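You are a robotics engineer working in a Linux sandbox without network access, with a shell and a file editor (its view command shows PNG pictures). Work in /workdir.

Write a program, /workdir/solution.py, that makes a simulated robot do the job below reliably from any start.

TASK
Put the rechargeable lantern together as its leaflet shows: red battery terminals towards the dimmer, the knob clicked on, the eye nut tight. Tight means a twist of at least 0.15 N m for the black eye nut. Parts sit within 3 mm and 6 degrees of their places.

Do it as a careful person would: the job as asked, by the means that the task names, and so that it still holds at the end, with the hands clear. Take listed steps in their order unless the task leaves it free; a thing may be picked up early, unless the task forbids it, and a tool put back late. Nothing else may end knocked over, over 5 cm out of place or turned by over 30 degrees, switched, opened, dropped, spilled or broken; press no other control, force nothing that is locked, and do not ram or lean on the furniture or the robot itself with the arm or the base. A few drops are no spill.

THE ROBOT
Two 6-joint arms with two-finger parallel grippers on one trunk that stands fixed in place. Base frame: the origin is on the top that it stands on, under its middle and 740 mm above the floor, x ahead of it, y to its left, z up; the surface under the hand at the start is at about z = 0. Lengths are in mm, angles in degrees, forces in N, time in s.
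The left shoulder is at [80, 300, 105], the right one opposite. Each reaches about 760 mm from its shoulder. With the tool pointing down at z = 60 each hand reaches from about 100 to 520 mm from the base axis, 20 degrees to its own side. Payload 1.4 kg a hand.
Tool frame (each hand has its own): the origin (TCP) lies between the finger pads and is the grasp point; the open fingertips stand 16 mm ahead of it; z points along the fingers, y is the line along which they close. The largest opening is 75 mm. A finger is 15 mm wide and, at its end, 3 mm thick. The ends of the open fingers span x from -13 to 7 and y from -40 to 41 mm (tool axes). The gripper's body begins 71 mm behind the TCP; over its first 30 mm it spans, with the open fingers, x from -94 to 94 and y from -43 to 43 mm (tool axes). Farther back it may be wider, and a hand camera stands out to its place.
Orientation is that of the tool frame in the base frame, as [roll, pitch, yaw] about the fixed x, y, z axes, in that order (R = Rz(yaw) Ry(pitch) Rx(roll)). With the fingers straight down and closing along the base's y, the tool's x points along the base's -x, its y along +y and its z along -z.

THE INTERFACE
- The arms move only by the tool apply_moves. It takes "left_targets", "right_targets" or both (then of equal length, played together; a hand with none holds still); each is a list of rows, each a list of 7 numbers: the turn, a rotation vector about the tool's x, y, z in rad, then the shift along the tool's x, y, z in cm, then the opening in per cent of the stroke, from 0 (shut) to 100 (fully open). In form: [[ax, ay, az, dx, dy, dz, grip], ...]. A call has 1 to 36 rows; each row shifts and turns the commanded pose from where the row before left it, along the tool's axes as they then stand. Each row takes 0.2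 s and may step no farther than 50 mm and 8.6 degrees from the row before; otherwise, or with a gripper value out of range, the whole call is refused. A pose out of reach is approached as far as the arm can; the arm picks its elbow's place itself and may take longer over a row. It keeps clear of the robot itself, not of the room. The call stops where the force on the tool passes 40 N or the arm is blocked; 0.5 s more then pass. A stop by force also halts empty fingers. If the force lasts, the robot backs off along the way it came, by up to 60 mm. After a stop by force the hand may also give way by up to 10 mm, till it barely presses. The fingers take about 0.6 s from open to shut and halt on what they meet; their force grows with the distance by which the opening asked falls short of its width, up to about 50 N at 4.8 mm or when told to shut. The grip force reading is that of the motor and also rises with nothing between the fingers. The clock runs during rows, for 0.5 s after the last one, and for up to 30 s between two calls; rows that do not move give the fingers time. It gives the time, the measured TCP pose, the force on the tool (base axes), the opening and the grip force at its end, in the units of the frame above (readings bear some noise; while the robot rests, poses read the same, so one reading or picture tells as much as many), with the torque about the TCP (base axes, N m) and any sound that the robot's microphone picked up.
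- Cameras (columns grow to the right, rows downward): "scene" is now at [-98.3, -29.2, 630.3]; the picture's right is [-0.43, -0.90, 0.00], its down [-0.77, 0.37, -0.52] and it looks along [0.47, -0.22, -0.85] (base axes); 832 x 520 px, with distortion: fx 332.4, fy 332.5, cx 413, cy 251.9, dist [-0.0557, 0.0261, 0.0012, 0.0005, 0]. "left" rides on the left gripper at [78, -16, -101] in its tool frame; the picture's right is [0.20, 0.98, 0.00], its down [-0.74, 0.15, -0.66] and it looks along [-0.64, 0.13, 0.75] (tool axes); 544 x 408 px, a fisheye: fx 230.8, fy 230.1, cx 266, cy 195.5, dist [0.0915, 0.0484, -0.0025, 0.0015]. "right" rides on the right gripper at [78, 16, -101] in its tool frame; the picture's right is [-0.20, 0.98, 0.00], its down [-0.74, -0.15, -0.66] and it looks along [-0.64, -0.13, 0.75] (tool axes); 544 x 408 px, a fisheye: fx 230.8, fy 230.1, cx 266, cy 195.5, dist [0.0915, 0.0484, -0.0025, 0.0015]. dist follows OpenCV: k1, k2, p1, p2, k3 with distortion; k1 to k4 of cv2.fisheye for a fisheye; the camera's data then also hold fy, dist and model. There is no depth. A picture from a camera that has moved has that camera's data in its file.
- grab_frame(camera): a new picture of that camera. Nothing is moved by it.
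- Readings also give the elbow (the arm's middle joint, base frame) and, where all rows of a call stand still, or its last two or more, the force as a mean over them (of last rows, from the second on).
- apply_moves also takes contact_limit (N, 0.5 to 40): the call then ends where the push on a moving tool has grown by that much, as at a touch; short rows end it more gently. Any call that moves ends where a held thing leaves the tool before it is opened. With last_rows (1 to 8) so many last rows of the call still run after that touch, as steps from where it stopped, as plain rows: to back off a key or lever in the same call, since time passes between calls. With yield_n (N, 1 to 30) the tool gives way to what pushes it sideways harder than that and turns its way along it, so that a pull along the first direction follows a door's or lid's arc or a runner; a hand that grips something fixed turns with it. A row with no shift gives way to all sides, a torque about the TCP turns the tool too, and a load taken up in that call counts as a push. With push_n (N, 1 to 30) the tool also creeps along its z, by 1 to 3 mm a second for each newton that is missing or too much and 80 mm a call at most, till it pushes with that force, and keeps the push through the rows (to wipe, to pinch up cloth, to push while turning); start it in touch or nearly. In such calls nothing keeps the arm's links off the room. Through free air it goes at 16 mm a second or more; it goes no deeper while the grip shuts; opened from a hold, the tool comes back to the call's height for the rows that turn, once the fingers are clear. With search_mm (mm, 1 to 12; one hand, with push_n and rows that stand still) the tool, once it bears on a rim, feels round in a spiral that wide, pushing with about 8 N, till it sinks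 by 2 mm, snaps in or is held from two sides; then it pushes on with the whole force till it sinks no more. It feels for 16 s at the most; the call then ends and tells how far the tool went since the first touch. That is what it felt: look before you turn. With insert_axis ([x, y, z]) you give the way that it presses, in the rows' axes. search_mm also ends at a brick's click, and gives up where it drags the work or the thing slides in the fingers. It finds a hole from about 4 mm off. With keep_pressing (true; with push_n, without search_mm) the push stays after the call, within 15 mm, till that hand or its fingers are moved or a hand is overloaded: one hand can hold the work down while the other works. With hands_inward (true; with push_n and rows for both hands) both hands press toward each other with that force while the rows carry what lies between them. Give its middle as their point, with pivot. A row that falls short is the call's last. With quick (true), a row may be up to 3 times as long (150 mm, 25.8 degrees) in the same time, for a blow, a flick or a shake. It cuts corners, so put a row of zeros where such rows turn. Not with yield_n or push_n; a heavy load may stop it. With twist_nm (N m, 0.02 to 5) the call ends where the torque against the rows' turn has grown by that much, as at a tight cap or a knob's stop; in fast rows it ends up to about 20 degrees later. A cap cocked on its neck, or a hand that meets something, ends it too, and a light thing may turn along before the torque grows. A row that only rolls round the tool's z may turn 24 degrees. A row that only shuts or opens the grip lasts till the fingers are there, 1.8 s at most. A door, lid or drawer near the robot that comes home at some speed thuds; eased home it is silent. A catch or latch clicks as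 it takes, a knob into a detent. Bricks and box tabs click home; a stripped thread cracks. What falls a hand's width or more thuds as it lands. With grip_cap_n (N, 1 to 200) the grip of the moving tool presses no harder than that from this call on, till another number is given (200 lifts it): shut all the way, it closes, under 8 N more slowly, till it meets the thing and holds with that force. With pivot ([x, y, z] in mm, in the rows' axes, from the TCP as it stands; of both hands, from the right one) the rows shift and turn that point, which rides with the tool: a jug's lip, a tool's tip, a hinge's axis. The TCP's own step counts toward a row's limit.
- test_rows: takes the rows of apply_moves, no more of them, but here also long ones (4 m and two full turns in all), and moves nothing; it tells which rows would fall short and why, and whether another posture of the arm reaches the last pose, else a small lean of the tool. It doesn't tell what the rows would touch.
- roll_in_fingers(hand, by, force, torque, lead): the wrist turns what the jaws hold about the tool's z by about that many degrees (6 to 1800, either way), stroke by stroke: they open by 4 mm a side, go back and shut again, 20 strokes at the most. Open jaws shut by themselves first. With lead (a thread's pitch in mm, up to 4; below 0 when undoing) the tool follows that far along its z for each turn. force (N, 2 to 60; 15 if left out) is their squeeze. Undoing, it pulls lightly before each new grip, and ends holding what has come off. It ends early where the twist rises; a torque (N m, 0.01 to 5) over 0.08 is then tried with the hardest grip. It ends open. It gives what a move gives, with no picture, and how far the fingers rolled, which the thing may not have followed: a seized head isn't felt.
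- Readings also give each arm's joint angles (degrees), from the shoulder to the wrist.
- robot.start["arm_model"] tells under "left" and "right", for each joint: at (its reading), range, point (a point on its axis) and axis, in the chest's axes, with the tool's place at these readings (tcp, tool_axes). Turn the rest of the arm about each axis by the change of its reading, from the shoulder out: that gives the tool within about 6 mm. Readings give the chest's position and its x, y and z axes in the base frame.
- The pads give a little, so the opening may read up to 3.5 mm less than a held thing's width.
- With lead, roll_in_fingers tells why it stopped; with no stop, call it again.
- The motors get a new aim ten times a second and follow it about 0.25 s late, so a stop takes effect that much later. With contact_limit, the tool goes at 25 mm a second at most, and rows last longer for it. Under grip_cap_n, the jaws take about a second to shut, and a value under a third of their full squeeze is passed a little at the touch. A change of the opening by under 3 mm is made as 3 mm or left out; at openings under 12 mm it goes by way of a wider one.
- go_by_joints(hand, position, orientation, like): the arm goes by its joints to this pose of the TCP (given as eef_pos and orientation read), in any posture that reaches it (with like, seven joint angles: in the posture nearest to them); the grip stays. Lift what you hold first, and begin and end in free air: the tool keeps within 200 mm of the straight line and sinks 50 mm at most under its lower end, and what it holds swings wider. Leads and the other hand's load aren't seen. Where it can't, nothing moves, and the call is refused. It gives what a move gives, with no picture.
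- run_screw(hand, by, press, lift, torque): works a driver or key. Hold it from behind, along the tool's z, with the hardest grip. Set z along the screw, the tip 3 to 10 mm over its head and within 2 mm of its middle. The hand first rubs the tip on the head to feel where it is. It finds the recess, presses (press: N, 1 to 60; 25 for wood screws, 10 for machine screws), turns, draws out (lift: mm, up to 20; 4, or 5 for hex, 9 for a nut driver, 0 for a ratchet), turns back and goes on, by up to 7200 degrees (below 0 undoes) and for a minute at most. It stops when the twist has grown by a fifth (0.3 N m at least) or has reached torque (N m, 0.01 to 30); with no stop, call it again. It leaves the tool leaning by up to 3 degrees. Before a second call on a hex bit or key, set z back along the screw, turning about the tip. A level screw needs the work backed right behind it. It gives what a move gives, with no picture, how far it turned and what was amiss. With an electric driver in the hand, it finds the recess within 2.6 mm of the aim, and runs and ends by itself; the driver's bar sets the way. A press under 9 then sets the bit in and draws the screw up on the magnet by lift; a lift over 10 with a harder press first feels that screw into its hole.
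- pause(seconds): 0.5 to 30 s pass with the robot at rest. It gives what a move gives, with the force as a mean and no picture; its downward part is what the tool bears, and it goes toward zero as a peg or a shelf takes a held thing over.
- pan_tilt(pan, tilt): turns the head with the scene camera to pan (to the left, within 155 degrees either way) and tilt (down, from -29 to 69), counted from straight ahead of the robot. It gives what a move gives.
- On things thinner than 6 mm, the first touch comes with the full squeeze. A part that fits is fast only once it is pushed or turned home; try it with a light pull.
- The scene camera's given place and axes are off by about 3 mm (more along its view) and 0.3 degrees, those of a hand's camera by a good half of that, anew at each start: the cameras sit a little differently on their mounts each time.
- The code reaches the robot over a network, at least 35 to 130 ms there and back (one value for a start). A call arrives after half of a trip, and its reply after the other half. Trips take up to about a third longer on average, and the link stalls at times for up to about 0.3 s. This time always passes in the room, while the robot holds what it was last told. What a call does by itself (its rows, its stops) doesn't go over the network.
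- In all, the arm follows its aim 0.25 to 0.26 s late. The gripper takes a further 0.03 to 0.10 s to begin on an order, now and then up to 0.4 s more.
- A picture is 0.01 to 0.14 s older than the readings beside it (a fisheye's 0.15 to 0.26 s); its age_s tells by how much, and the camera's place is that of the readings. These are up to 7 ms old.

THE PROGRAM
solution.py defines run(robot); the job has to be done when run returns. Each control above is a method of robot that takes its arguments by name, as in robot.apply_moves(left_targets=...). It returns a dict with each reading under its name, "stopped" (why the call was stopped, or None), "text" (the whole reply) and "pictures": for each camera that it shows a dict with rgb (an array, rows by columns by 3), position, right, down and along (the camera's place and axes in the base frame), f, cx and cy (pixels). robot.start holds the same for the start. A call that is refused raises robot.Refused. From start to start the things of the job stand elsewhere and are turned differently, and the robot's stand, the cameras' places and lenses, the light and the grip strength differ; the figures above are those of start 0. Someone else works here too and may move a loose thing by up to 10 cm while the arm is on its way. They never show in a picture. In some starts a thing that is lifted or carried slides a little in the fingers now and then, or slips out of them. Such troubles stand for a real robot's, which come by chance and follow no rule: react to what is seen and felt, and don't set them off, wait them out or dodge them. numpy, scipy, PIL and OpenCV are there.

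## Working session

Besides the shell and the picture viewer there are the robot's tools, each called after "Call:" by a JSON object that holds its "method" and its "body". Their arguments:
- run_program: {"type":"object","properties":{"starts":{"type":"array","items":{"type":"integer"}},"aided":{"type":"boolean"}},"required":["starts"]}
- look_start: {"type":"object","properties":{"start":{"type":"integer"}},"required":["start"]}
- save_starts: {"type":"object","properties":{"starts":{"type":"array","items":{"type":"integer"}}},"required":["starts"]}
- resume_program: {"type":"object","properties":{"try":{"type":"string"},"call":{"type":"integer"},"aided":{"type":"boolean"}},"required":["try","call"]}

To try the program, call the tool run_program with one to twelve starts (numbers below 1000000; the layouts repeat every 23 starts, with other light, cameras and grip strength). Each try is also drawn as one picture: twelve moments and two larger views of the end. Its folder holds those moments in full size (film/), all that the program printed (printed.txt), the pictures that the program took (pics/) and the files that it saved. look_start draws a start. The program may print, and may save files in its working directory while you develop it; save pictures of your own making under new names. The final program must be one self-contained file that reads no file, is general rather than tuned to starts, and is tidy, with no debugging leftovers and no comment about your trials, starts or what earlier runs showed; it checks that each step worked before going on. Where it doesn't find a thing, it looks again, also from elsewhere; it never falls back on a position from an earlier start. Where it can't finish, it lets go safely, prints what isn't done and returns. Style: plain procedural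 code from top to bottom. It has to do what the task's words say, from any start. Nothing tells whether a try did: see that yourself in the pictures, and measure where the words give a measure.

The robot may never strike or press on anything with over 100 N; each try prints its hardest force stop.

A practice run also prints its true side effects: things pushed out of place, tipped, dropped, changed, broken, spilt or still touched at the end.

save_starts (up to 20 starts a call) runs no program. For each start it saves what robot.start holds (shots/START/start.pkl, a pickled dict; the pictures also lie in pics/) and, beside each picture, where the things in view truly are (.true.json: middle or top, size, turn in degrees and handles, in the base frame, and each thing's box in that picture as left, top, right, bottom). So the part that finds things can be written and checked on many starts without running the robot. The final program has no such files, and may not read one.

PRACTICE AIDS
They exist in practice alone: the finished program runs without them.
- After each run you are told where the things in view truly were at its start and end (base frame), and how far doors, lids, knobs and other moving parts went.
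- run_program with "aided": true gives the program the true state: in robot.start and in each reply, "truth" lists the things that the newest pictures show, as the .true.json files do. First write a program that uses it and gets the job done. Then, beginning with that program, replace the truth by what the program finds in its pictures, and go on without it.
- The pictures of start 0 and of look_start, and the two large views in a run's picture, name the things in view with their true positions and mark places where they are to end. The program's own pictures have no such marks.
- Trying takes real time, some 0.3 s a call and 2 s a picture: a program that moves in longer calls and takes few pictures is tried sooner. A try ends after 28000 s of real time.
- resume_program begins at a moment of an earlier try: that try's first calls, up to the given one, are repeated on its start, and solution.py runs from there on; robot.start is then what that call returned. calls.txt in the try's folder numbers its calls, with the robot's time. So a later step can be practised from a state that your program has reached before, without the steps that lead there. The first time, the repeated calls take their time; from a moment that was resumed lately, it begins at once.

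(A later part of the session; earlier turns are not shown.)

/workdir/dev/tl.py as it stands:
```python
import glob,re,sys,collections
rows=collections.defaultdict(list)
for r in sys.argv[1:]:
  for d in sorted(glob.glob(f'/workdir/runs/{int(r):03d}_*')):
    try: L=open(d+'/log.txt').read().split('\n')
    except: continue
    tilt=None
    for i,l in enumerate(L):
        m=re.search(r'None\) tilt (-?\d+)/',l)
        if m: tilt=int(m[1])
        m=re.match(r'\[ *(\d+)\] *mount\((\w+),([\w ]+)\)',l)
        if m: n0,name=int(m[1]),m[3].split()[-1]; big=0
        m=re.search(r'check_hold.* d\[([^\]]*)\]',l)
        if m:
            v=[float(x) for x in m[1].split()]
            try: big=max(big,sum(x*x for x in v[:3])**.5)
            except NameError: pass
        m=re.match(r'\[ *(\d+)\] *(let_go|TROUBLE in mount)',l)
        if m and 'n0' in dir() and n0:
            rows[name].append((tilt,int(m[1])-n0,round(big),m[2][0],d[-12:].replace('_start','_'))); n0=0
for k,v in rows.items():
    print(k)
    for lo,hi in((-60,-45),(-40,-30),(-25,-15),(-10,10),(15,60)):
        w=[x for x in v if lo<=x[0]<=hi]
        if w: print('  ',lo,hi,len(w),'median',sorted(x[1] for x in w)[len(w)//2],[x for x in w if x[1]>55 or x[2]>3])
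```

Call:
{"method": "run_program", "body": {"starts": [253,254,255,256,257,258,263,265,268,269,271,275], "aided": true}}

```text
start 253: the program ran to its end; ended at 1429 s after 945 calls; force stops 0; side effects: none; picture: runs/035_start253/film.png
truly, at the start (base frame, mm): lantern base middle [373.0, -157.0, 79.0], turned -28.0 degrees; blue battery middle [239.0, -416.0, 17.0], turned 130.0 degrees; blue battery middle [242.0, -190.0, 17.0], turned 73.0 degrees; dimmer switch middle [138.0, -110.0, 27.0], turned -20.0 degrees; lantern deck middle [219.0, 10.0, 18.0], turned -71.0 degrees; reflector ring middle [162.0, -208.0, 7.0], turned 53.0 degrees; lamp column middle [266.0, -491.0, 32.0], turned -122.0 degrees; clear globe middle [618.0, -413.0, 42.0], turned 112.0 degrees; lantern hood middle [370.0, -398.0, 14.0], turned -164.0 degrees; yellow dimmer knob middle [383.0, 6.0, 8.0], turned 29.0 degrees; black eye nut middle [472.0, -308.0, 15.0], turned -68.0 degrees; lantern leaflet middle [571.0, -26.0, 133.0], turned -59.0 degrees
truly, at the end (base frame, mm): lantern base middle [371.0, -159.0, 79.0], turned -30.0 degrees; lantern deck middle [371.0, -159.0, 41.0], turned -30.0 degrees; reflector ring middle [371.0, -159.0, 53.0], turned 10.0 degrees; lamp column middle [371.0, -158.0, 91.0], turned -3.0 degrees; clear globe middle [371.0, -159.0, 89.0], turned -150.0 degrees; lantern hood middle [371.0, -159.0, 138.0], turned -142.0 degrees; yellow dimmer knob middle [352.0, -192.0, 56.0], turned 127.0 degrees; black eye nut middle [371.0, -159.0, 167.0], turned 178.0 degrees; clamp disc middle [-118.0, 642.0, 5.0], turned -59.0 degrees; burnt transformer middle [-180.0, 732.0, 14.0], turned -39.0 degrees; scrap tray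 middle [-202.0, 520.0, 12.0], turned -59.0 degrees; new transformer middle [-292.0, 660.0, 14.0], turned 11.0 degrees
placed 10 cpu 50 real 3204

start 254: the program ran to its end; ended at 1580 s after 978 calls; force stops 0; side effects: none; picture: runs/035_start254/film.png
truly, at the start (base frame, mm): lantern base middle [329.0, -145.0, 79.0], turned -38.0 degrees; blue battery middle [185.0, -75.0, 17.0], turned -179.0 degrees; blue battery middle [227.0, -248.0, 17.0], turned 114.0 degrees; dimmer switch middle [353.0, 90.0, 27.0], turned 57.0 degrees; lantern deck middle [266.0, 37.0, 18.0], turned -48.0 degrees; reflector ring middle [437.0, -316.0, 7.0], turned 83.0 degrees; lamp column middle [607.0, -482.0, 32.0], turned 100.0 degrees; clear globe middle [495.0, -215.0, 42.0], turned 135.0 degrees; lantern hood middle [587.0, -382.0, 14.0], turned -144.0 degrees; yellow dimmer knob middle [87.0, 74.0, 8.0], turned 111.0 degrees; black eye nut middle [475.0, -372.0, 15.0], turned -146.0 degrees; lantern leaflet middle [613.0, -40.0, 133.0], turned -52.0 degrees
truly, at the end (base frame, mm): lantern base middle [328.0, -148.0, 79.0], turned -40.0 degrees; dimmer switch middle [304.0, -177.0, 31.0], turned -40.0 degrees; lantern deck middle [327.0, -148.0, 41.0], turned -40.0 degrees; reflector ring middle [327.0, -148.0, 53.0], turned 171.0 degrees; lamp column middle [327.0, -148.0, 91.0], turned -132.0 degrees; clear globe middle [327.0, -148.0, 89.0], turned 136.0 degrees; lantern hood middle [327.0, -148.0, 138.0], turned 156.0 degrees; yellow dimmer knob middle [304.0, -177.0, 56.0], turned 42.0 degrees; black eye nut middle [328.0, -148.0, 167.0], turned 127.0 degrees; clamp disc middle [-178.0, 604.0, 5.0], turned -52.0 degrees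; burnt transformer middle [-249.0, 687.0, 14.0], turned -32.0 degrees; scrap tray middle [-248.0, 474.0, 12.0], turned -52.0 degrees
placed 10 cpu 86 real 3174

start 255: the program ran to its end; ended at 1474 s after 907 calls; force stops 0; side effects: none; picture: runs/035_start255/film.png
truly, at the start (base frame, mm): lantern base middle [381.0, -195.0, 79.0], turned -139.0 degrees; blue battery middle [486.0, -279.0, 17.0], turned 77.0 degrees; blue battery middle [490.0, -94.0, 17.0], turned 169.0 degrees; dimmer switch middle [192.0, -137.0, 27.0], turned 43.0 degrees; lantern deck middle [280.0, 182.0, 18.0], turned -22.0 degrees; reflector ring middle [409.0, -317.0, 7.0], turned 26.0 degrees; lamp column middle [395.0, -484.0, 32.0], turned -12.0 degrees; clear globe middle [572.0, -146.0, 42.0], turned 81.0 degrees; lantern hood middle [720.0, -334.0, 14.0], turned 81.0 degrees; yellow dimmer knob middle [127.0, 51.0, 8.0], turned -148.0 degrees; black eye nut middle [314.0, -362.0, 15.0], turned 30.0 degrees; lantern leaflet middle [663.0, -7.0, 133.0], turned -48.0 degrees
truly, at the end (base frame, mm): lantern base middle [377.0, -196.0, 79.0], turned -139.0 degrees; dimmer switch middle [352.0, -168.0, 31.0], turned -139.0 degrees; lantern deck middle [376.0, -196.0, 41.0], turned -139.0 degrees; reflector ring middle [376.0, -196.0, 53.0], turned -83.0 degrees; lamp column middle [376.0, -195.0, 91.0], turned 80.0 degrees; clear globe middle [376.0, -196.0, 89.0], turned 138.0 degrees; lantern hood middle [376.0, -196.0, 138.0], turned -179.0 degrees; yellow dimmer knob middle [352.0, -168.0, 56.0], turned 1.0 degrees; black eye nut middle [377.0, -196.0, 167.0], turned -104.0 degrees; clamp disc middle [-143.0, 558.0, 5.0], turned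 -48.0 degrees; burnt transformer middle [-220.0, 636.0, 14.0], turned -28.0 degrees; scrap tray middle [-204.0, 424.0, 12.0], turned -48.0 degrees
placed 10 cpu 52 real 3205

start 256: the program ran to its end; ended at 1479 s after 969 calls; force stops 0; side effects: none; picture: runs/035_start256/film.png
truly, at the start (base frame, mm): lantern base middle [390.0, -203.0, 79.0], turned -109.0 degrees; blue battery middle [306.0, 88.0, 17.0], turned -70.0 degrees; blue battery middle [249.0, -273.0, 17.0], turned -160.0 degrees; dimmer switch middle [181.0, -210.0, 27.0], turned 148.0 degrees; lantern deck middle [270.0, -60.0, 18.0], turned -59.0 degrees; reflector ring middle [578.0, -339.0, 7.0], turned 14.0 degrees; lamp column middle [356.0, -505.0, 32.0], turned 101.0 degrees; clear globe middle [519.0, -444.0, 42.0], turned -146.0 degrees; lantern hood middle [422.0, -382.0, 14.0], turned 58.0 degrees; yellow dimmer knob middle [74.0, -48.0, 8.0], turned 52.0 degrees; black eye nut middle [250.0, -364.0, 15.0], turned 120.0 degrees; lantern leaflet middle [610.0, -109.0, 133.0], turned -60.0 degrees
truly, at the end (base frame, mm): lantern base middle [388.0, -205.0, 79.0], turned -112.0 degrees; dimmer switch middle [353.0, -191.0, 31.0], turned -111.0 degrees; lantern deck middle [388.0, -205.0, 42.0], turned -112.0 degrees; reflector ring middle [388.0, -205.0, 53.0], turned 42.0 degrees; lamp column middle [389.0, -204.0, 91.0], turned -142.0 degrees; clear globe middle [388.0, -206.0, 89.0], turned -128.0 degrees; lantern hood middle [389.0, -205.0, 138.0], turned 125.0 degrees; yellow dimmer knob middle [353.0, -191.0, 56.0], turned -114.0 degrees; black eye nut middle [388.0, -205.0, 167.0], turned 30.0 degrees; clamp disc middle [-68.0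, 607.0, 5.0], turned -60.0 degrees; burnt transformer middle [-129.0, 699.0, 14.0], turned -40.0 degrees; scrap tray middle [-155.0, 487.0, 12.0], turned -60.0 degrees; new transformer middle [-242.0, 629.0, 14.0], turned 10.0 degrees; amplifier chassis middle [-332.0, 824.0, 27.0], turned -60.0 degrees
placed 10 cpu 54 real 3394

start 257: the program ran to its end; ended at 1653 s after 1027 calls; force stops 0; side effects: none; picture: runs/035_start257/film.png
truly, at the start (base frame, mm): lantern base middle [379.0, 8.0, 79.0], turned 116.0 degrees; blue battery middle [521.0, 68.0, 17.0], turned -1.0 degrees; blue battery middle [204.0, -80.0, 17.0], turned -76.0 degrees; dimmer switch middle [460.0, 152.0, 27.0], turned -145.0 degrees; lantern deck middle [317.0, 233.0, 18.0], turned 10.0 degrees; reflector ring middle [494.0, -194.0, 7.0], turned 7.0 degrees; lamp column middle [514.0, -383.0, 32.0], turned 14.0 degrees; clear globe middle [430.0, -122.0, 42.0], turned 44.0 degrees; lantern hood middle [367.0, -311.0, 14.0], turned 141.0 degrees; yellow dimmer knob middle [265.0, 105.0, 8.0], turned -161.0 degrees; black eye nut middle [639.0, -281.0, 15.0], turned -172.0 degrees; lantern leaflet middle [673.0, -3.0, 133.0], turned -80.0 degrees
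truly, at the end (base frame, mm): lantern base middle [159.0, 81.0, 79.0], turned 154.0 degrees; lantern deck middle [159.0, 82.0, 42.0], turned 154.0 degrees; reflector ring middle [160.0, 82.0, 54.0], turned -150.0 degrees; lamp column middle [159.0, 82.0, 91.0], turned 115.0 degrees; clear globe middle [159.0, 82.0, 89.0], turned 178.0 degrees; lantern hood middle [159.0, 82.0, 138.0], turned 173.0 degrees; yellow dimmer knob middle [176.0, 115.0, 56.0], turned -17.0 degrees; black eye nut middle [159.0, 81.0, 167.0], turned 58.0 degrees; scrap tray middle [158.0, 791.0, 12.0], turned -80.0 degrees; new transformer middle [126.0, 954.0, 14.0], turned -10.0 degrees
placed 10 cpu 65 real 3315

start 258: the program ran to its end; ended at 1556 s after 955 calls; force stops 0; side effects: none; picture: runs/035_start258/film.png
truly, at the start (base frame, mm): lantern base middle [330.0, -45.0, 79.0], turned 57.0 degrees; blue battery middle [-71.0, 125.0, 17.0], turned 152.0 degrees; blue battery middle [289.0, -152.0, 17.0], turned -173.0 degrees; dimmer switch middle [148.0, 156.0, 27.0], turned 150.0 degrees; lantern deck middle [158.0, -15.0, 18.0], turned -21.0 degrees; reflector ring middle [464.0, -67.0, 7.0], turned 5.0 degrees; lamp column middle [391.0, -125.0, 32.0], turned 67.0 degrees; clear globe middle [505.0, -217.0, 42.0], turned 90.0 degrees; lantern hood middle [245.0, -245.0, 14.0], turned 54.0 degrees; yellow dimmer knob middle [0.0, 108.0, 8.0], turned -112.0 degrees; black eye nut middle [370.0, -414.0, 15.0], turned -112.0 degrees; lantern leaflet middle [458.0, 133.0, 133.0], turned -51.0 degrees
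truly, at the end (base frame, mm): lantern base middle [332.0, -46.0, 79.0], turned 55.0 degrees; lantern deck middle [331.0, -47.0, 42.0], turned 55.0 degrees; reflector ring middle [331.0, -47.0, 54.0], turned -76.0 degrees; lamp column middle [331.0, -47.0, 91.0], turned 122.0 degrees; clear globe middle [331.0, -47.0, 89.0], turned 93.0 degrees; lantern hood middle [330.0, -47.0, 138.0], turned 77.0 degrees; yellow dimmer knob middle [362.0, -68.0, 56.0], turned -1.0 degrees; black eye nut middle [332.0, -46.0, 167.0], turned -169.0 degrees; clamp disc middle [-460.0, 505.0, 5.0], turned -35.0 degrees; scrap tray middle [-488.0, 360.0, 12.0], turned -35.0 degrees
placed 10 cpu 80 real 3234

start 263: the program ran to its end; ended at 1636 s after 999 calls; force stops 0; side effects: none; picture: runs/035_start263/film.png
truly, at the start (base frame, mm): lantern base middle [189.0, -180.0, 79.0], turned 17.0 degrees; blue battery middle [45.0, 160.0, 17.0], turned 7.0 degrees; blue battery middle [251.0, -33.0, 17.0], turned -44.0 degrees; dimmer switch middle [80.0, -129.0, 27.0], turned 100.0 degrees; lantern deck middle [126.0, 57.0, 18.0], turned -122.0 degrees; reflector ring middle [428.0, -103.0, 7.0], turned 102.0 degrees; lamp column middle [493.0, -417.0, 32.0], turned 28.0 degrees; clear globe middle [466.0, -296.0, 42.0], turned -149.0 degrees; lantern hood middle [287.0, -292.0, 14.0], turned 164.0 degrees; yellow dimmer knob middle [142.0, 240.0, 8.0], turned 68.0 degrees; black eye nut middle [441.0, -374.0, 15.0], turned 58.0 degrees; lantern leaflet middle [469.0, 101.0, 133.0], turned -45.0 degrees
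truly, at the end (base frame, mm): lantern base middle [317.0, -162.0, 79.0], turned 19.0 degrees; lantern deck middle [317.0, -162.0, 41.0], turned 19.0 degrees; reflector ring middle [317.0, -162.0, 53.0], turned 124.0 degrees; lamp column middle [318.0, -161.0, 91.0], turned 45.0 degrees; clear globe middle [318.0, -162.0, 89.0], turned -58.0 degrees; lantern hood middle [318.0, -161.0, 138.0], turned 152.0 degrees; yellow dimmer knob middle [330.0, -198.0, 56.0], turned -173.0 degrees; black eye nut middle [317.0, -162.0, 167.0], turned -25.0 degrees; clamp disc middle [-380.0, 572.0, 5.0], turned -43.0 degrees; scrap tray middle [-428.0, 432.0, 12.0], turned -43.0 degrees; burnt transformer middle [-464.0, 642.0, 14.0], turned -23.0 degrees
placed 10 cpu 92 real 3246

start 265: the program ran to its end; ended at 1390 s after 884 calls; force stops 0; side effects: none; picture: runs/035_start265/film.png
truly, at the start (base frame, mm): lantern base middle [250.0, -228.0, 79.0], turned 128.0 degrees; blue battery middle [416.0, -359.0, 17.0], turned -145.0 degrees; blue battery middle [285.0, -24.0, 17.0], turned -24.0 degrees; dimmer switch middle [388.0, 40.0, 27.0], turned 93.0 degrees; lantern deck middle [409.0, -114.0, 18.0], turned -177.0 degrees; reflector ring middle [563.0, -335.0, 7.0], turned 89.0 degrees; lamp column middle [395.0, -418.0, 32.0], turned -134.0 degrees; clear globe middle [487.0, -475.0, 42.0], turned 47.0 degrees; lantern hood middle [508.0, -225.0, 14.0], turned -132.0 degrees; yellow dimmer knob middle [283.0, 46.0, 8.0], turned 171.0 degrees; black eye nut middle [322.0, -355.0, 15.0], turned -139.0 degrees; lantern leaflet middle [576.0, 5.0, 133.0], turned -61.0 degrees
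truly, at the end (base frame, mm): lantern base middle [242.0, -578.0, 79.0], turned 128.0 degrees; blue battery middle [256.0, -601.0, 21.0], turned 128.0 degrees; dimmer switch middle [272.0, -555.0, 31.0], turned -53.0 degrees; lantern deck middle [242.0, -577.0, 42.0], turned 127.0 degrees; reflector ring middle [242.0, -578.0, 53.0], turned -171.0 degrees; lamp column middle [242.0, -578.0, 91.0], turned -67.0 degrees; clear globe middle [242.0, -578.0, 89.0], turned -5.0 degrees; lantern hood middle [242.0, -578.0, 138.0], turned -163.0 degrees; yellow dimmer knob middle [272.0, -555.0, 56.0], turned -121.0 degrees; clamp disc middle [-68.0, 632.0, 5.0], turned -59.0 degrees; burnt transformer middle [-130.0, 723.0, 14.0], turned -39.0 degrees; scrap tray middle [-152.0, 511.0, 12.0], turned -59.0 degrees; new transformer middle [-242.0, 651.0, 14.0], turned 11.0 degrees; amplifier chassis middle [-335.0, 845.0, 27.0], turned -59.0 degrees
placed 10 cpu 62 real 3009

start 268: the program ran to its end; ended at 1313 s after 806 calls; force stops 0; side effects: none; picture: runs/035_start268/film.png
truly, at the start (base frame, mm): lantern base middle [277.0, 8.0, 79.0], turned 33.0 degrees; blue battery middle [344.0, -91.0, 17.0], turned 51.0 degrees; blue battery middle [242.0, 123.0, 17.0], turned 147.0 degrees; dimmer switch middle [149.0, -72.0, 27.0], turned -123.0 degrees; lantern deck middle [156.0, -205.0, 18.0], turned -32.0 degrees; reflector ring middle [396.0, -391.0, 7.0], turned -177.0 degrees; lamp column middle [500.0, -232.0, 32.0], turned -66.0 degrees; clear globe middle [426.0, -255.0, 42.0], turned -68.0 degrees; lantern hood middle [447.0, -510.0, 14.0], turned 126.0 degrees; yellow dimmer knob middle [379.0, -60.0, 8.0], turned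 141.0 degrees; black eye nut middle [480.0, -301.0, 15.0], turned -75.0 degrees; lantern leaflet middle [514.0, 70.0, 133.0], turned -51.0 degrees
truly, at the end (base frame, mm): lantern base middle [276.0, 8.0, 79.0], turned 31.0 degrees; blue battery middle [297.0, 24.0, 21.0], turned 30.0 degrees; blue battery middle [252.0, -3.0, 21.0], turned 31.0 degrees; dimmer switch middle [295.0, -24.0, 31.0], turned -149.0 degrees; lantern deck middle [276.0, 8.0, 41.0], turned 31.0 degrees; reflector ring middle [276.0, 9.0, 53.0], turned -105.0 degrees; lamp column middle [276.0, 9.0, 91.0], turned -44.0 degrees; clear globe middle [276.0, 8.0, 89.0], turned 37.0 degrees; lantern hood middle [276.0, 8.0, 138.0], turned 158.0 degrees; yellow dimmer knob middle [295.0, -24.0, 56.0], turned 153.0 degrees; black eye nut middle [276.0, 8.0, 167.0], turned 120.0 degrees; clamp disc middle [-261.0, 636.0, 5.0], turned -51.0 degrees; burnt transformer middle [-335.0, 717.0, 14.0], turned -31.0 degrees; scrap tray middle [-327.0, 504.0, 12.0], turned -51.0 degrees
placed 10 cpu 45 real 2975

start 269: the program ran to its end; ended at 1500 s after 926 calls; force stops 0; side effects: none; picture: runs/035_start269/film.png
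truly, at the start (base frame, mm): lantern base middle [364.0, -42.0, 79.0], turned 23.0 degrees; blue battery middle [514.0, 24.0, 17.0], turned -160.0 degrees; blue battery middle [235.0, -64.0, 17.0], turned -121.0 degrees; dimmer switch middle [214.0, -8.0, 27.0], turned 7.0 degrees; lantern deck middle [394.0, 336.0, 18.0], turned 84.0 degrees; reflector ring middle [535.0, -138.0, 7.0], turned -50.0 degrees; lamp column middle [532.0, -224.0, 32.0], turned -94.0 degrees; clear globe middle [489.0, -357.0, 42.0], turned 38.0 degrees; lantern hood middle [202.0, -325.0, 14.0], turned 94.0 degrees; yellow dimmer knob middle [414.0, 133.0, 8.0], turned -76.0 degrees; black eye nut middle [357.0, -294.0, 15.0], turned -102.0 degrees; lantern leaflet middle [663.0, 11.0, 133.0], turned -80.0 degrees
truly, at the end (base frame, mm): lantern base middle [364.0, -43.0, 79.0], turned 20.0 degrees; dimmer switch middle [377.0, -79.0, 31.0], turned 20.0 degrees; lantern deck middle [364.0, -43.0, 41.0], turned 20.0 degrees; reflector ring middle [363.0, -43.0, 53.0], turned 90.0 degrees; lamp column middle [364.0, -43.0, 91.0], turned -46.0 degrees; clear globe middle [363.0, -43.0, 89.0], turned 56.0 degrees; lantern hood middle [364.0, -43.0, 138.0], turned 25.0 degrees; yellow dimmer knob middle [377.0, -79.0, 56.0], turned 48.0 degrees; black eye nut middle [364.0, -43.0, 167.0], turned 158.0 degrees; scrap tray middle [145.0, 798.0, 12.0], turned -80.0 degrees; new transformer middle [111.0, 960.0, 14.0], turned -10.0 degrees
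placed 10 cpu 68 real 3181

start 271: the program ran to its end; ended at 1388 s after 882 calls; force stops 0; side effects: none; picture: runs/035_start271/film.png
truly, at the start (base frame, mm): lantern base middle [452.0, -258.0, 79.0], turned 124.0 degrees; blue battery middle [448.0, -88.0, 17.0], turned 124.0 degrees; blue battery middle [526.0, -104.0, 17.0], turned 26.0 degrees; dimmer switch middle [272.0, -16.0, 27.0], turned 150.0 degrees; lantern deck middle [343.0, -113.0, 18.0], turned -151.0 degrees; reflector ring middle [218.0, 43.0, 7.0], turned 44.0 degrees; lamp column middle [327.0, -290.0, 32.0], turned 3.0 degrees; clear globe middle [519.0, -402.0, 42.0], turned -4.0 degrees; lantern hood middle [332.0, -419.0, 14.0], turned -127.0 degrees; yellow dimmer knob middle [126.0, 62.0, 8.0], turned -144.0 degrees; black eye nut middle [588.0, -242.0, 15.0], turned 137.0 degrees; lantern leaflet middle [611.0, 30.0, 133.0], turned -59.0 degrees
truly, at the end (base frame, mm): lantern base middle [448.0, -257.0, 79.0], turned 117.0 degrees; blue battery middle [457.0, -281.0, 21.0], turned 117.0 degrees; blue battery middle [433.0, -235.0, 21.0], turned 117.0 degrees; lantern deck middle [448.0, -257.0, 42.0], turned 117.0 degrees; reflector ring middle [447.0, -256.0, 54.0], turned -29.0 degrees; lamp column middle [448.0, -257.0, 91.0], turned 79.0 degrees; clear globe middle [448.0, -256.0, 89.0], turned -28.0 degrees; lantern hood middle [448.0, -256.0, 138.0], turned -61.0 degrees; yellow dimmer knob middle [482.0, -240.0, 56.0], turned -76.0 degrees; black eye nut middle [448.0, -257.0, 167.0], turned -113.0 degrees; clamp disc middle [-52.0, 687.0, 5.0], turned -59.0 degrees; scrap tray middle [-138.0, 567.0, 12.0], turned -59.0 degrees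; burnt transformer middle [-113.0, 778.0, 14.0], turned -39.0 degrees; new transformer middle [-226.0, 707.0, 14.0], turned 11.0 degrees
placed 10 cpu 48 real 3163

start 275: the program ran to its end; ended at 1370 s after 860 calls; force stops 0; side effects: none; picture: runs/035_start275/film.png
truly, at the start (base frame, mm): lantern base middle [381.0, -125.0, 79.0], turned -141.0 degrees; blue battery middle [218.0, -205.0, 17.0], turned 121.0 degrees; blue battery middle [239.0, -71.0, 17.0], turned 4.0 degrees; dimmer switch middle [251.0, 133.0, 27.0], turned -85.0 degrees; lantern deck middle [324.0, 20.0, 18.0], turned 39.0 degrees; reflector ring middle [595.0, -380.0, 7.0], turned 96.0 degrees; lamp column middle [526.0, -450.0, 32.0], turned 26.0 degrees; clear globe middle [518.0, -333.0, 42.0], turned 173.0 degrees; lantern hood middle [224.0, -307.0, 14.0], turned -127.0 degrees; yellow dimmer knob middle [262.0, -176.0, 8.0], turned 127.0 degrees; black eye nut middle [334.0, -297.0, 15.0], turned 9.0 degrees; lantern leaflet middle [573.0, 5.0, 133.0], turned -57.0 degrees
truly, at the end (base frame, mm): lantern base middle [381.0, -126.0, 79.0], turned -142.0 degrees; blue battery middle [362.0, -145.0, 22.0], turned -141.0 degrees; blue battery middle [403.0, -113.0, 21.0], turned -142.0 degrees; dimmer switch middle [357.0, -96.0, 31.0], turned 38.0 degrees; lantern deck middle [381.0, -127.0, 42.0], turned -142.0 degrees; reflector ring middle [380.0, -127.0, 53.0], turned 17.0 degrees; lamp column middle [380.0, -127.0, 91.0], turned 64.0 degrees; clear globe middle [380.0, -127.0, 89.0], turned -179.0 degrees; lantern hood middle [380.0, -127.0, 138.0], turned -79.0 degrees; yellow dimmer knob middle [357.0, -96.0, 56.0], turned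 -15.0 degrees; black eye nut middle [381.0, -126.0, 167.0], turned -109.0 degrees; clamp disc middle [-128.0, 661.0, 5.0], turned -57.0 degrees; burnt transformer middle [-192.0, 749.0, 14.0], turned -37.0 degrees; scrap tray middle [-210.0, 537.0, 12.0], turned -57.0 degrees; new transformer middle [-302.0, 675.0, 14.0], turned 13.0 degrees
placed 10 cpu 64 real 2981
```

```bash
cd /workdir/dev; cp -r src src_035; ./mis 35; python3 tl.py 34 35; grep -h PRINT /workdir/runs/03[45]*/log.txt | sed 's/.*PRINT//' | sort | uniq -c
```

```text
== 035_start253 layout 0
== 035_start254 layout 1
[  53]     !! stopped in row 6 (right hand): the held thing left the tool; the commanded pose is now the measured one
== 035_start255 layout 2
== 035_start256 layout 3
== 035_start257 layout 4
== 035_start258 layout 5
== 035_start263 layout 10
[ 272]     !! right hand out of reach, approached as far as the arm can: row 1 (row 1: the arm would meet the robot's body; short by 13.0 mm and 3.0 d
[ 274]     !! right hand out of reach, approached as far as the arm can: row 3 (row 3: the arm would meet the robot's body; short by 10.0 mm and 2.0 d
[ 276]     !! right hand out of reach, approached as far as the arm can: row 3 (row 3: the arm would meet the robot's body; short by 10.0 mm and 2.0 d
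== 035_start265 layout 12
[ 130]     !! right hand out of reach, approached as far as the arm can: row 1 (row 1: the arm would meet the robot's body; short by 25.0 mm and 5.0 d
[ 132]     !! right hand out of reach, approached as far as the arm can: row 4 (row 4: the arm would meet the robot's body; short by 23.0 mm and 5.0 d
== 035_start268 layout 15
== 035_start269 layout 16
== 035_start271 layout 18
== 035_start275 layout 22
035_start253 seen 10 worst mm 1.0 deg 1 {}
035_start254 seen 10 worst mm 1.1 deg 0 {}
035_start255 seen 10 worst mm 1.4 deg 1 {}
035_start256 seen 10 worst mm 1.4 deg 2 {}
035_start257 seen 10 worst mm 1.5 deg 2 {}
035_start258 seen 10 worst mm 2.3 deg 1 {}
035_start263 seen 10 worst mm 1.5 deg 1 {}
035_start265 seen 10 worst mm 1.1 deg 2 {}
035_start268 seen 10 worst mm 1.1 deg 1 {}
035_start269 seen 10 worst mm 1.1 deg 1 {}
035_start271 seen 10 worst mm 1.5 deg 0 {}
035_start275 seen 10 worst mm 1.5 deg 1 {}
battery
   -60 -45 18 median 28 [(-55, 22, 19, 'T', '034_240'), (-50, 27, 5, 'l', '034_247'), (-50, 84, 6, 'l', '035_257'), (-50, 59, 2, 'l', '035_263')]
   -10 10 19 median 24 [(10, 22, 5, 'l', '034_244')]
   15 60 14 median 23 []
dimmer
   -60 -45 16 median 22 [(-45, 99, 4, 'l', '035_253')]
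   -40 -30 3 median 24 []
   -10 10 5 median 47 [(-5, 95, 0, 'T', '034_249')]
   15 60 1 median 86 [(20, 86, 3, 'l', '035_258')]
deck
   -60 -45 2 median 31 []
   15 60 22 median 32 [(30, 31, 6, 'l', '034_239')]
knob
   -40 -30 1 median 20 []
   -10 10 18 median 23 []
   15 60 5 median 23 []
reflector
   -60 -45 3 median 17 []
   15 60 21 median 17 []
column
   -40 -30 1 median 31 []
   -25 -15 23 median 28 []
globe
   -40 -30 9 median 18 [(-30, 19, 6, 'l', '034_244')]
   -25 -15 15 median 17 [(-25, 18, 5, 'l', '035_255')]
hood
   -25 -15 24 median 21 [(-15, 78, 6, 'l', '035_256')]
nut
   -60 -45 3 median 24 []
   -40 -30 20 median 24 []
   -25 -15 1 median 22 []
     24  The lantern is together.
      1  Trying again: something is in the right hand's way.
      1  Trying again: the base does not show.
      1  Trying again: the dimmer does not go into its seat.
      1  Trying again: the left hand was stopped: stopped in row 10 (left hand): the held thing left the tool; the commanded pose is now the measured one.
      1  Trying again: the right hand cannot reach that far.
      1  Trying again: the right hand was stopped: stopped in row 10 (right hand): the held thing left the tool; the commanded pose is now the measured one.
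      1  Trying again: the right hand was stopped: stopped in row 6 (right hand): the held thing left the tool; the commanded pose is now the measured one.
```

```bash
cd /workdir/dev && for d in /workdir/runs/03[45]*; do echo -n "$(basename $d) n=$(grep -c turn_nut $d/log.txt) "; grep turn_nut $d/log.txt | tail -3 | sed 's/.*) \(\[[^]]*\]\) z \([0-9.]*\).*/\1/' | tr '\n' ' ' | sed 's/  */ /g'; echo; done
```

```text
034_start236 n=19 [0.08 0.08 0.1 0.1 0.07 0.11 0.08 0.03] [0.17 0.19 0.31] [0.45] 
034_start237 n=21 [0.18 0.39] [0.21 0.4 ] [0.3] 
034_start238 n=19 [0.08 0.05 0.07 0.07 0.08 0.08 0.05 0.08] [0.13 0.17 0.3 ] [0.35] 
034_start239 n=19 [0.05 0.06 0.05 0.09 0.03 0.05 0.07 0.06] [0.12 0.26 0.29] [0.43] 
034_start240 n=19 [0.07 0.06 0.06 0.06 0.06 0.09 0.03 0.03] [0.06 0.1 0.11 0.12 0.12 0.12 0.3 ] [0.42] 
034_start241 n=19 [0.06 0.14 0.07 0.07 0.08 0.1 0.08 0.08] [0.12 0.28] [0.35] 
034_start243 n=19 [0.1 0.09 0.07 0.03 0.1 0.1 0.12 0.05] [0.12 0.18 0.36] [0.34] 
034_start244 n=19 [0.1 0.06 0.08 0.11 0.1 0.06 0.08 0. ] [0.14 0.2 0.3 ] [0.36] 
034_start247 n=19 [0.04 0.07 0.04 0.08 0.12 0.06 0.08 0.1 ] [0.11 0.15 0.29] [0.37] 
034_start249 n=20 [0.14 0.25] [0.26 0.43] [0.58] 
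034_start250 n=19 [0.07 0.07 0.1 0.1 0.03 0.06 0.08 0.01] [0.16 0.25 0.38] [0.41] 
034_start251 n=19 [0.06 0.07 0.09 0.1 0.09 0.07 0.05 0.11] [0.19 0.31] [0.33] 
035_start253 n=19 [0.06 0.02 0.1 0.03 0.04 0.07 0.05 0.11] [0.15 0.24 0.36] [0.45] 
035_start254 n=19 [0.04 0.11 0.08 0.05 0.11 0.08 0.06 0.1 ] [0.12 0.21 0.4 ] [0.53] 
035_start255 n=19 [0.09 0.05 0.09 0.13 0.07 0.09 0.07 0.06] [0.16 0.21 0.28] [0.52] 
035_start256 n=19 [0.03 0.05 0.04 0.11 0.08 0.11 0.07 0.12] [0.22 0.24] [0.38] 
035_start257 n=19 [ 0.09 0.09 0.08 -0.02 0.08 0.08 0.11 0.07] [0.15 0.11 0.4 ] [0.37] 
035_start258 n=19 [0.09 0.06 0.07 0.06 0.08 0.1 0.06 0.03] [0.08 0.2 0.32] [0.38] 
035_start263 n=19 [0.08 0.06 0.12 0.1 0.02 0.06 0.08 0.09] [0.16 0.26] [0.33] 
035_start265 n=19 [0.08 0.08 0.07 0.09 0.06 0.06 0.07 0.16] [0.17 0.32] [0.35] 
035_start268 n=19 [0.1 0.09 0.05 0.06 0.12 0.11 0.07 0.09] [0.19 0.2 0.37] [0.33] 
035_start269 n=19 [0.08 0.06 0.06 0.07 0.04 0.09 0.06 0.06] [0.11 0.23 0.39] [0.46] 
035_start271 n=20 [0.07 0.1 0.02 0.07 0.07 0.1 0.18 0.33] [0.3 0.45] [0.39] 
035_start275 n=19 [0.04 0.07 0.06 0.11 0.11 0.1 0.1 0.12] [0.19 0.26] [0.41] 
```

```bash
cd /workdir/dev && cat src/10_*.py src/20_*.py
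```

```text
"""Puts the rechargeable lantern together in the order of its leaflet.

The head camera finds the parts.  The hand cameras then fit each part's shape to its picture, which also
calibrates the arms.  Every part is picked, measured in the fingers, felt into its seat and checked there.
Lengths are in mm and angles in degrees; a pose is a 4 x 4 matrix in the base frame.
"""
import contextlib
import functools
import re

import cv2
import numpy as np
from numpy.linalg import inv, norm
from scipy.linalg import block_diag
from scipy.ndimage import gaussian_filter1d, minimum_filter
from scipy.spatial.transform import Rotation


class Trouble(Exception):
    """A step did not work out."""


class Stuck(Exception):
    """The job cannot be finished."""


# ---------------------------------------------------------------- poses and arms

X, Y, Z = 0, 1, 2
HANDS = ("right", "left")
SIDE = {"right": 1, "left": -1}
JOINT_LOW = np.array([-148., -88, 24, -88, 2, -118])
JOINT_HIGH = np.array([173., 118, 175, 88, 178, 118])

dice = np.random.default_rng(1)
arms = {hand: {"errors": np.zeros(21)} for hand in HANDS}  # later also its joints, finger gap, camera mount and command


def shift(x=0., y=0., z=0.):
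    place = np.stack(np.broadcast_arrays(x, y, z), -1)
    pose = np.tile(np.eye(4), place.shape[:-1] + (1, 1))
    pose[..., :3, 3] = place
    return pose


def turn(axis, degrees):
    angle = np.radians(degrees)
    pose = np.tile(np.eye(4), np.shape(angle) + (1, 1))
    i, j = (axis + 1) % 3, (axis + 2) % 3
    pose[..., i, i] = pose[..., j, j] = np.cos(angle)
    pose[..., j, i], pose[..., i, j] = np.sin(angle), -np.sin(angle)
    return pose


def twist(six):
    """The pose made of a shift and a rotation vector."""
    six = np.asarray(six, float)
    pose = shift(six[..., 0], six[..., 1], six[..., 2])
    turns = Rotation.from_rotvec(six[..., 3:].reshape(-1, 3), degrees=True).as_matrix()
    pose[..., :3, :3] = turns.reshape(six.shape[:-1] + (3, 3))
    return pose


def untwist(pose):
    turns = Rotation.from_matrix(pose[..., :3, :3].reshape(-1, 3, 3)).as_rotvec(degrees=True)
    return np.concatenate([pose[..., :3, 3], turns.reshape(pose.shape[:-2] + (3,))], -1)


def moved(pose, points):
    return points @ np.swapaxes(pose[..., :3, :3], -1, -2) + pose[..., None, :3, 3]


def grid(*axes):
    return np.stack(np.meshgrid(*axes, indexing="ij"), -1).reshape(-1, len(axes))


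def ramp(value, zero, one):
    return np.clip((value - zero) / (one - zero), 0, 1)


def heading(pose):
    return np.degrees(np.arctan2(pose[1, 0], pose[0, 0]))


def footing(hand):
    """How far an arm as a whole stands from where its readings have it."""
    return arms[hand]["errors"][18:]


def shoulder(hand):
    return footing(hand) + [60, -300 * SIDE[hand], 105]


def link_poses(hand, joints):
    """The frames of upper arm, forearm, wrist and tool."""
    q, side = np.moveaxis(joints, -1, 0), SIDE[hand]
    upper = shift(*shoulder(hand)) @ turn(Z, side * q[0]) @ shift(x=20) @ turn(Y, q[1])
    fore = upper @ shift(z=264) @ turn(Y, q[2])
    wrist = fore @ shift(-60, 0, 245) @ turn(Y, q[3])
    tool = wrist @ shift(z=74) @ turn(X, side * (q[4] - 90)) @ turn(Z, side * q[5]) @ shift(44, 0, 166.3)
    return upper, fore, wrist, tool


def tool_pose(hand, joints):
    return link_poses(hand, joints)[-1]


def arm_joints(hand, tool):
    """The joint angles that give these tool poses; beyond reach the elbow comes out below its range."""
    side = SIDE[hand]
    wrist = (tool @ shift(-44, 0, -166.3))[..., :3, 3] - shoulder(hand)
    swing = np.degrees(np.arctan2(wrist[..., 1], wrist[..., 0]))
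    local = turn(Z, -swing) @ tool
    pitch = (np.arctan2(local[..., 0, 2], local[..., 2, 2]) + .6) % (2 * np.pi) - .6
    out = norm(wrist[..., :2], axis=-1) - 20 - 74 * np.sin(pitch)
    up = wrist[..., 2] - 74 * np.cos(pitch)
    fore = np.hypot(60, 245)
    bend = np.arccos(np.clip((out ** 2 + up ** 2 - 264 ** 2 - fore ** 2) / (2 * 264 * fore), -1, 1))
    lean = np.degrees(np.arctan2(out, up) - np.arctan2(fore * np.sin(bend), 264 + fore * np.cos(bend)))
    elbow = np.degrees(bend + np.arctan2(60, 245))
    sway = np.degrees(np.arcsin(-local[..., 1, 2].clip(-1, 1)))
    roll = np.degrees(np.arctan2(local[..., 1, 0], local[..., 1, 1]))
    return np.stack([side * swing, lean, elbow, np.degrees(pitch) - lean - elbow, 90 + side * sway, side * roll], -1)


def joint_room(joints):
    """How far a posture is from the joints' limits, and from having the wrist over the shoulder."""
    lean, elbow, pitch = np.moveaxis(np.radians(np.cumsum(joints[..., 1:4], -1)), -1, 0)
    out = 20 + 264 * np.sin(lean) + 245 * np.sin(elbow) - 60 * np.cos(elbow) + 74 * np.sin(pitch)
    return np.minimum(np.minimum(joints - JOINT_LOW, JOINT_HIGH - joints).min(-1), (out - 70) / 4)


def pointing_down(yaw, tilt):
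    """The tool with its camera towards yaw; a tilt above 0 raises the camera's side."""
    return turn(Z, np.add(yaw, 180)) @ turn(Y, np.add(tilt, 180))
# ---------------------------------------------------------------- shapes of the parts and of the hand

# Each paint is a colour class and a brightness.  "blank" gives no edges, "eye" is the room that
# the nut's eye may take up, and "finger" is the robot's own.
PAINTS = {
    "table": ("table", 100), "red": ("red", 90), "dark red": ("red", 50),
    "blue": ("blue", 90), "dark blue": ("blue", 55), "yellow": ("yellow", 140), "ochre": ("yellow", 100),
    "white": ("white", 205), "grey": ("white", 130),
    "steel": ("steel", 120), "black": ("black", 25), "sheen": ("black", 55), "green": ("green", 70),
    "glass": ("glass", 120), "rim": ("glass", 150), "hole": ("hole", 20),
    "blank": ("blank", 0), "eye": ("blank", 0), "finger": ("finger", 50)}
PAINT = {name: index for index, name in enumerate(PAINTS)}
COLOUR = np.array([colour for colour, _ in PAINTS.values()])
BRIGHTNESS = np.array([brightness for _, brightness in PAINTS.values()])
# What is shiny, pale or green has no sure colour against its background.
VAGUE = np.isin(list(PAINTS), ("steel", "sheen", "glass", "rim", "white", "grey", "green", "hole", "dark blue"))

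# Cross sections of a finger: z, then its span in x and in y from the pad.
FINGER = np.array([(-72, -95, 8, 3, 26), (-54, -95, 8, 2, 25), (-39, -59, 8, 1, 22), (-12, -28, 7.5, 0, 9), (16, -3, 7.5, 0, 3)])
# Its outline as the hand's camera sees it: x, y from the pad, z.
FINGER_OUTLINE = np.array([(7.1, 19.3, -41.8), (7.2, 7.1, -12.9), (7, 2.4, 14.3), (6.1, 0, 14.8), (-4.3, -.2, 14.2),
                           (-18.4, -.1, -1.8), (-41.3, 1.4, -27.7)])


def loft(rings, paints):
    """The quadrangles that join each ring of points to the next, and their paints."""
    rings = np.array(rings, float)
    ahead = np.roll(rings, -1, 1)
    faces = np.stack([rings[:-1], ahead[:-1], ahead[1:], rings[1:]], 2)
    return faces.reshape(-1, 4, 3), np.repeat([PAINT[paint] for paint in paints], rings.shape[1])


def lathe(start, *steps, at=(0, 0), sides=40):
    """A turned shape, from (radius, z) along steps of (paint, radius, z)."""
    angle = np.arange(sides) * 2 * np.pi / sides
    circle = np.c_[np.cos(angle), np.sin(angle)]
    rings = [np.c_[circle * r + at, np.full(sides, z)] for r, z in [start] + [step[1:] for step in steps]]
    return loft(rings, [step[0] for step in steps])


def oblong(x0, x1, y0, y1, z):
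    return [(x0, y0, z), (x1, y0, z), (x1, y1, z), (x0, y1, z)]


def block(x, y, half_x, half_y, start, *steps):
    """Like lathe for oblongs; the radius counts from their outline, and None closes the face."""
    rings = [oblong(x, x, y, y, z) if r is None else oblong(x - half_x - r, x + half_x + r, y - half_y - r, y + half_y + r, z)
             for r, z in [start] + [step[1:] for step in steps]]
    return loft(rings, [step[0] for step in steps])


def join(*pieces):
    return np.concatenate([piece[0] for piece in pieces]), np.concatenate([piece[1] for piece in pieces])


def posed(pose, piece):
    return moved(pose, piece[0].reshape(-1, 3)).reshape(-1, 4, 3), piece[1]


def with_seams(piece):
    """Adds the rows (face, side, face beyond that side) that edges are drawn from."""
    corners, open_sides, seams = np.round(piece[0] * 50).astype(int).tolist(), {}, []
    for face, side in np.ndindex(len(corners), 4):
        a, b = tuple(corners[face][side]), tuple(corners[face][(side + 1) % 4])
        if a != b and (b, a) in open_sides:
            other, other_side = open_sides[b, a]
            seams += [(face, side, other), (other, other_side, face)]
        open_sides[a, b] = face, side
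    return piece[0], piece[1], np.array(seams)


def spot(x, y, z, radius, paint):
    return lathe((0, z - .1), (paint, radius, z + .1), (paint, 0, z + .1), at=(x, y), sides=16)


def patch(x, y, z, half_x, half_y, paint):
    return block(x, y, half_x, half_y, (None, z - .1), (paint, 0, z + .1), (paint, None, z + .1))


def pocket(x, y, half_x, half_y):
    return block(x, y, half_x, half_y, (2.2, 4), ("dark red", 2.2, 14), ("red", 0, 14), ("dark red", 0, 4))


def hand_shape(gap):
    pieces = [block(-43, 0, 51, 43, (None, -92), ("finger", 0, -92), ("finger", 0, -62), ("finger", None, -62))]
    for side in (1, -1):
        rings = [oblong(x0 - 1.5, x1 + 1.5, *sorted(side * (gap / 2 + np.array([y0 - .6, y1 + 1]))), z)
                 for z, x0, x1, y0, y1 in FINGER]
        pieces.append(loft(rings + [[np.mean(rings[-1], 0)] * 4], ["finger"] * len(FINGER)))
    return join(*pieces)


def hand_balls(hand, gap):
    """Rows of (x, y, z, radius, radius that the robot keeps clear of itself) that fill the gripper and its camera."""
    balls = [(x, y, -76, 15, 23) for x in (-80, -56, -31, -6) for y in (-30, -10, 10, 30)]
    balls += [(x, y, -69, 6.5, 0) for x in (-90, 3) for y in range(-27, 28, 9)]
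    balls += [(-44, 0, z, 31, 31) for z in (-108, -140, -170)]
    balls += [(x, SIDE[hand] * (x + 44) * .135, -119, 11, 0) for x in (-4, 11, 26, 41, 56)]
    balls.append((84, SIDE[hand] * 17, -108, 19, 8))
    for z, count in ((14.5, 3), (6, 3), (-5, 3), (-18, 3), (-34, 3), (-52, 4), (-64, 4)):
        x1, y0, y1 = (np.interp(z, FINGER[:, 0], column) for column in FINGER.T[2:])
        radius = (y1 - y0) / 2
        x0 = np.interp(z + radius / 2, *FINGER.T[:2])
        balls += [(x, side * (gap / 2 + y0 + radius), z, radius, radius)
                  for x in np.linspace(x0 + radius, x1 - radius, count) for side in (1, -1)]
    return np.array(balls, float)


ROD_TOP = 158.5
SHAPES = {
    "base": lathe((0, 0), ("dark red", 58, 0), ("dark red", 58, 23), ("dark red", 54.3, 23), ("dark red", 54.3, 27.5),
                  ("dark red", 52, 27.5), ("dark red", 52, 4), ("dark red", 6, 4), ("dark red", 6, 10), ("dark red", 2.9, 10),
                  ("steel", 2.9, ROD_TOP - 2), ("steel", 2, ROD_TOP), ("steel", 0, ROD_TOP)),
    "battery": join(block(0, 0, 11, 25, (None, 0), ("dark blue", 0, 0), ("dark blue", 0, 34), ("blue", None, 34)),
                    patch(0, -17, 34.2, 8, 6, "red"), patch(0, 17, 34.2, 8, 6, "black")),
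    "dimmer": join(block(0, 0, 15, 8, (None, 0), ("black", 0, 0), ("black", 0, 23.4), ("green", 0, 25), ("green", None, 25)),
                   lathe((6.9, 25), ("steel", 6.9, 34), ("steel", 3, 34), ("steel", 3, 54), ("steel", 0, 54), sides=20)),
    "deck": lathe((0, 0), ("dark red", 58, 0), ("dark red", 58, 23.3), ("red", 13.5, 23.3), ("dark red", 13.5, 35),
                  ("red", 3.8, 35), ("hole", 0, 35)),
    "knob": lathe((0, 0), ("hole", 3.2, 0), ("ochre", 8.4, 0), ("ochre", 8.4, 15), ("yellow", 0, 15), sides=24),
    "reflector": lathe((14.4, 0), ("blank", 22, 0), ("blank", 22, 7.5), ("steel", 14.4, 13), ("blank", 14.4, 0)),
    "column": lathe((0, 0), ("grey", 11.3, 0), ("grey", 11.5, 6), ("grey", 11.5, 58), ("grey", 11.3, 64),
                    ("white", 3.6, 64), ("blank", 0, 64), sides=28),
    "globe": lathe((22.6, 0), ("glass", 25, 0), ("glass", 25, 84), ("rim", 22.6, 84), ("glass", 22.6, 0)),
    "hood": lathe((0, 0), ("dark red", 22, 0), ("dark red", 22, 5), ("dark red", 40, 5), ("dark red", 40, 7.5),
                  ("red", 14, 17), ("dark red", 14, 27), ("red", 3.6, 27), ("hole", 0, 27)),
    "nut": join(lathe((0, 0), ("black", 14, 0), ("black", 14, 15), ("sheen", 0, 15), sides=28),
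                lathe((0, 15), ("eye", 9, 19), ("eye", 10, 26), ("eye", 0, 32), sides=8)),
    "leaflet": loft([[(0, 0, 0)] * 4, oblong(-210, 210, -96, 45, 0), oblong(-210, 210, 38, 45, 265), [(0, 42, 265)] * 4],
                    ["blank"] * 3)}
# What shows the turn of the base and the deck: more shape, and marks as (class, x, y, z) on them and what they carry.
DETAILS = {
    "base": join(pocket(0, -38, 16.25, 9.1), *[piece for x in (26, -26) for piece in (
        pocket(x, 3, 12.35, 26.3), patch(x, -11.4, 4.2, 4.45, .8, "white"), patch(x, -11.4, 4.25, .8, 4.45, "white"))]),
    "deck": spot(0, -38, 23.5, 4, "hole")}
MARKS = {"base": [("pale", 26, -11.4, 4), ("pale", -26, -11.4, 4)],
         "battery": [("blue", 0, 0, 34), ("black", 0, 17, 34)],
         "dimmer": [("green", 11, 0, 25), ("green", -11, 0, 25), ("pale", 0, 0, 52)],
         "deck": [("hole", 0, -38, 24), ("pale", 0, -51, 24)],
         "knob": [("yellow", 0, 0, 15)]}

# The room a kind takes up, as upright solids: (half x, half y, rounding, wall thickness, height).
FULL = 1e4
BULK = {
    "base": [(0, 0, 58, 6, 29), (0, 0, 52, FULL, 14), (0, 0, 3, FULL, ROD_TOP)],
    "battery": [(11, 25, 0, FULL, 35)],
    "dimmer": [(15, 8, 0, FULL, 25), (0, 0, 7, FULL, 34), (0, 0, 3, FULL, 54)],
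    "deck": [(0, 0, 58, FULL, 24), (0, 0, 27.6, 2, 27), (0, 0, 13.5, FULL, 35)],
    "knob": [(0, 0, 8.5, FULL, 15)],
    "reflector": [(0, 0, 22, FULL, 13)],
    "column": [(0, 0, 12, FULL, 64)],
    "globe": [(0, 0, 25, FULL, 84)],
    "hood": [(0, 0, 40, FULL, 9), (0, 0, 26, FULL, 14), (0, 0, 14, FULL, 27)],
    "nut": [(0, 0, 14, FULL, 15), (0, 0, 10, FULL, 31)]}
# The parts in the leaflet's order: kind, main colour and seat on the base.  The dimmer sits towards -y,
# and so does a battery's red terminal.
PARTS = {
    "base": ("base", "red", (0, 0, 0)),
    "first battery": ("battery", "blue", (26, 3, 4.5)),
    "second battery": ("battery", "blue", (-26, 3, 4.5)),
    "dimmer": ("dimmer", "dark", (0, -38, 4)),
    "deck": ("deck", "red", (0, 0, 24)),
    "knob": ("knob", "yellow", (0, -38, 48)),
    "reflector": ("reflector", "steel", (0, 0, 47)),
    "column": ("column", "white", (0, 0, 59)),
    "globe": ("globe", "glass", (0, 0, 47)),
    "hood": ("hood", "red", (0, 0, 125.5)),
    "nut": ("nut", "black", (0, 0, 152.5))}
KIND = {name: part[0] for name, part in PARTS.items()}
BOXY = [name for name, kind in KIND.items() if kind in ("battery", "dimmer")]
MAIN_COLOUR = {name: part[1] for name, part in PARTS.items()}
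SEAT = {name: shift(*part[2]) for name, part in PARTS.items()}
RADIUS = {name: np.hypot(*BULK[kind][0][:2]) + BULK[kind][0][2] for name, kind in KIND.items()}
HEIGHT = {name: max(solid[4] for solid in BULK[kind]) for name, kind in KIND.items()}
PLAIN = {kind: with_seams(shape) for kind, shape in SHAPES.items()}
DETAILED = {kind: with_seams(join(SHAPES[kind], detail)) for kind, detail in DETAILS.items()}
```

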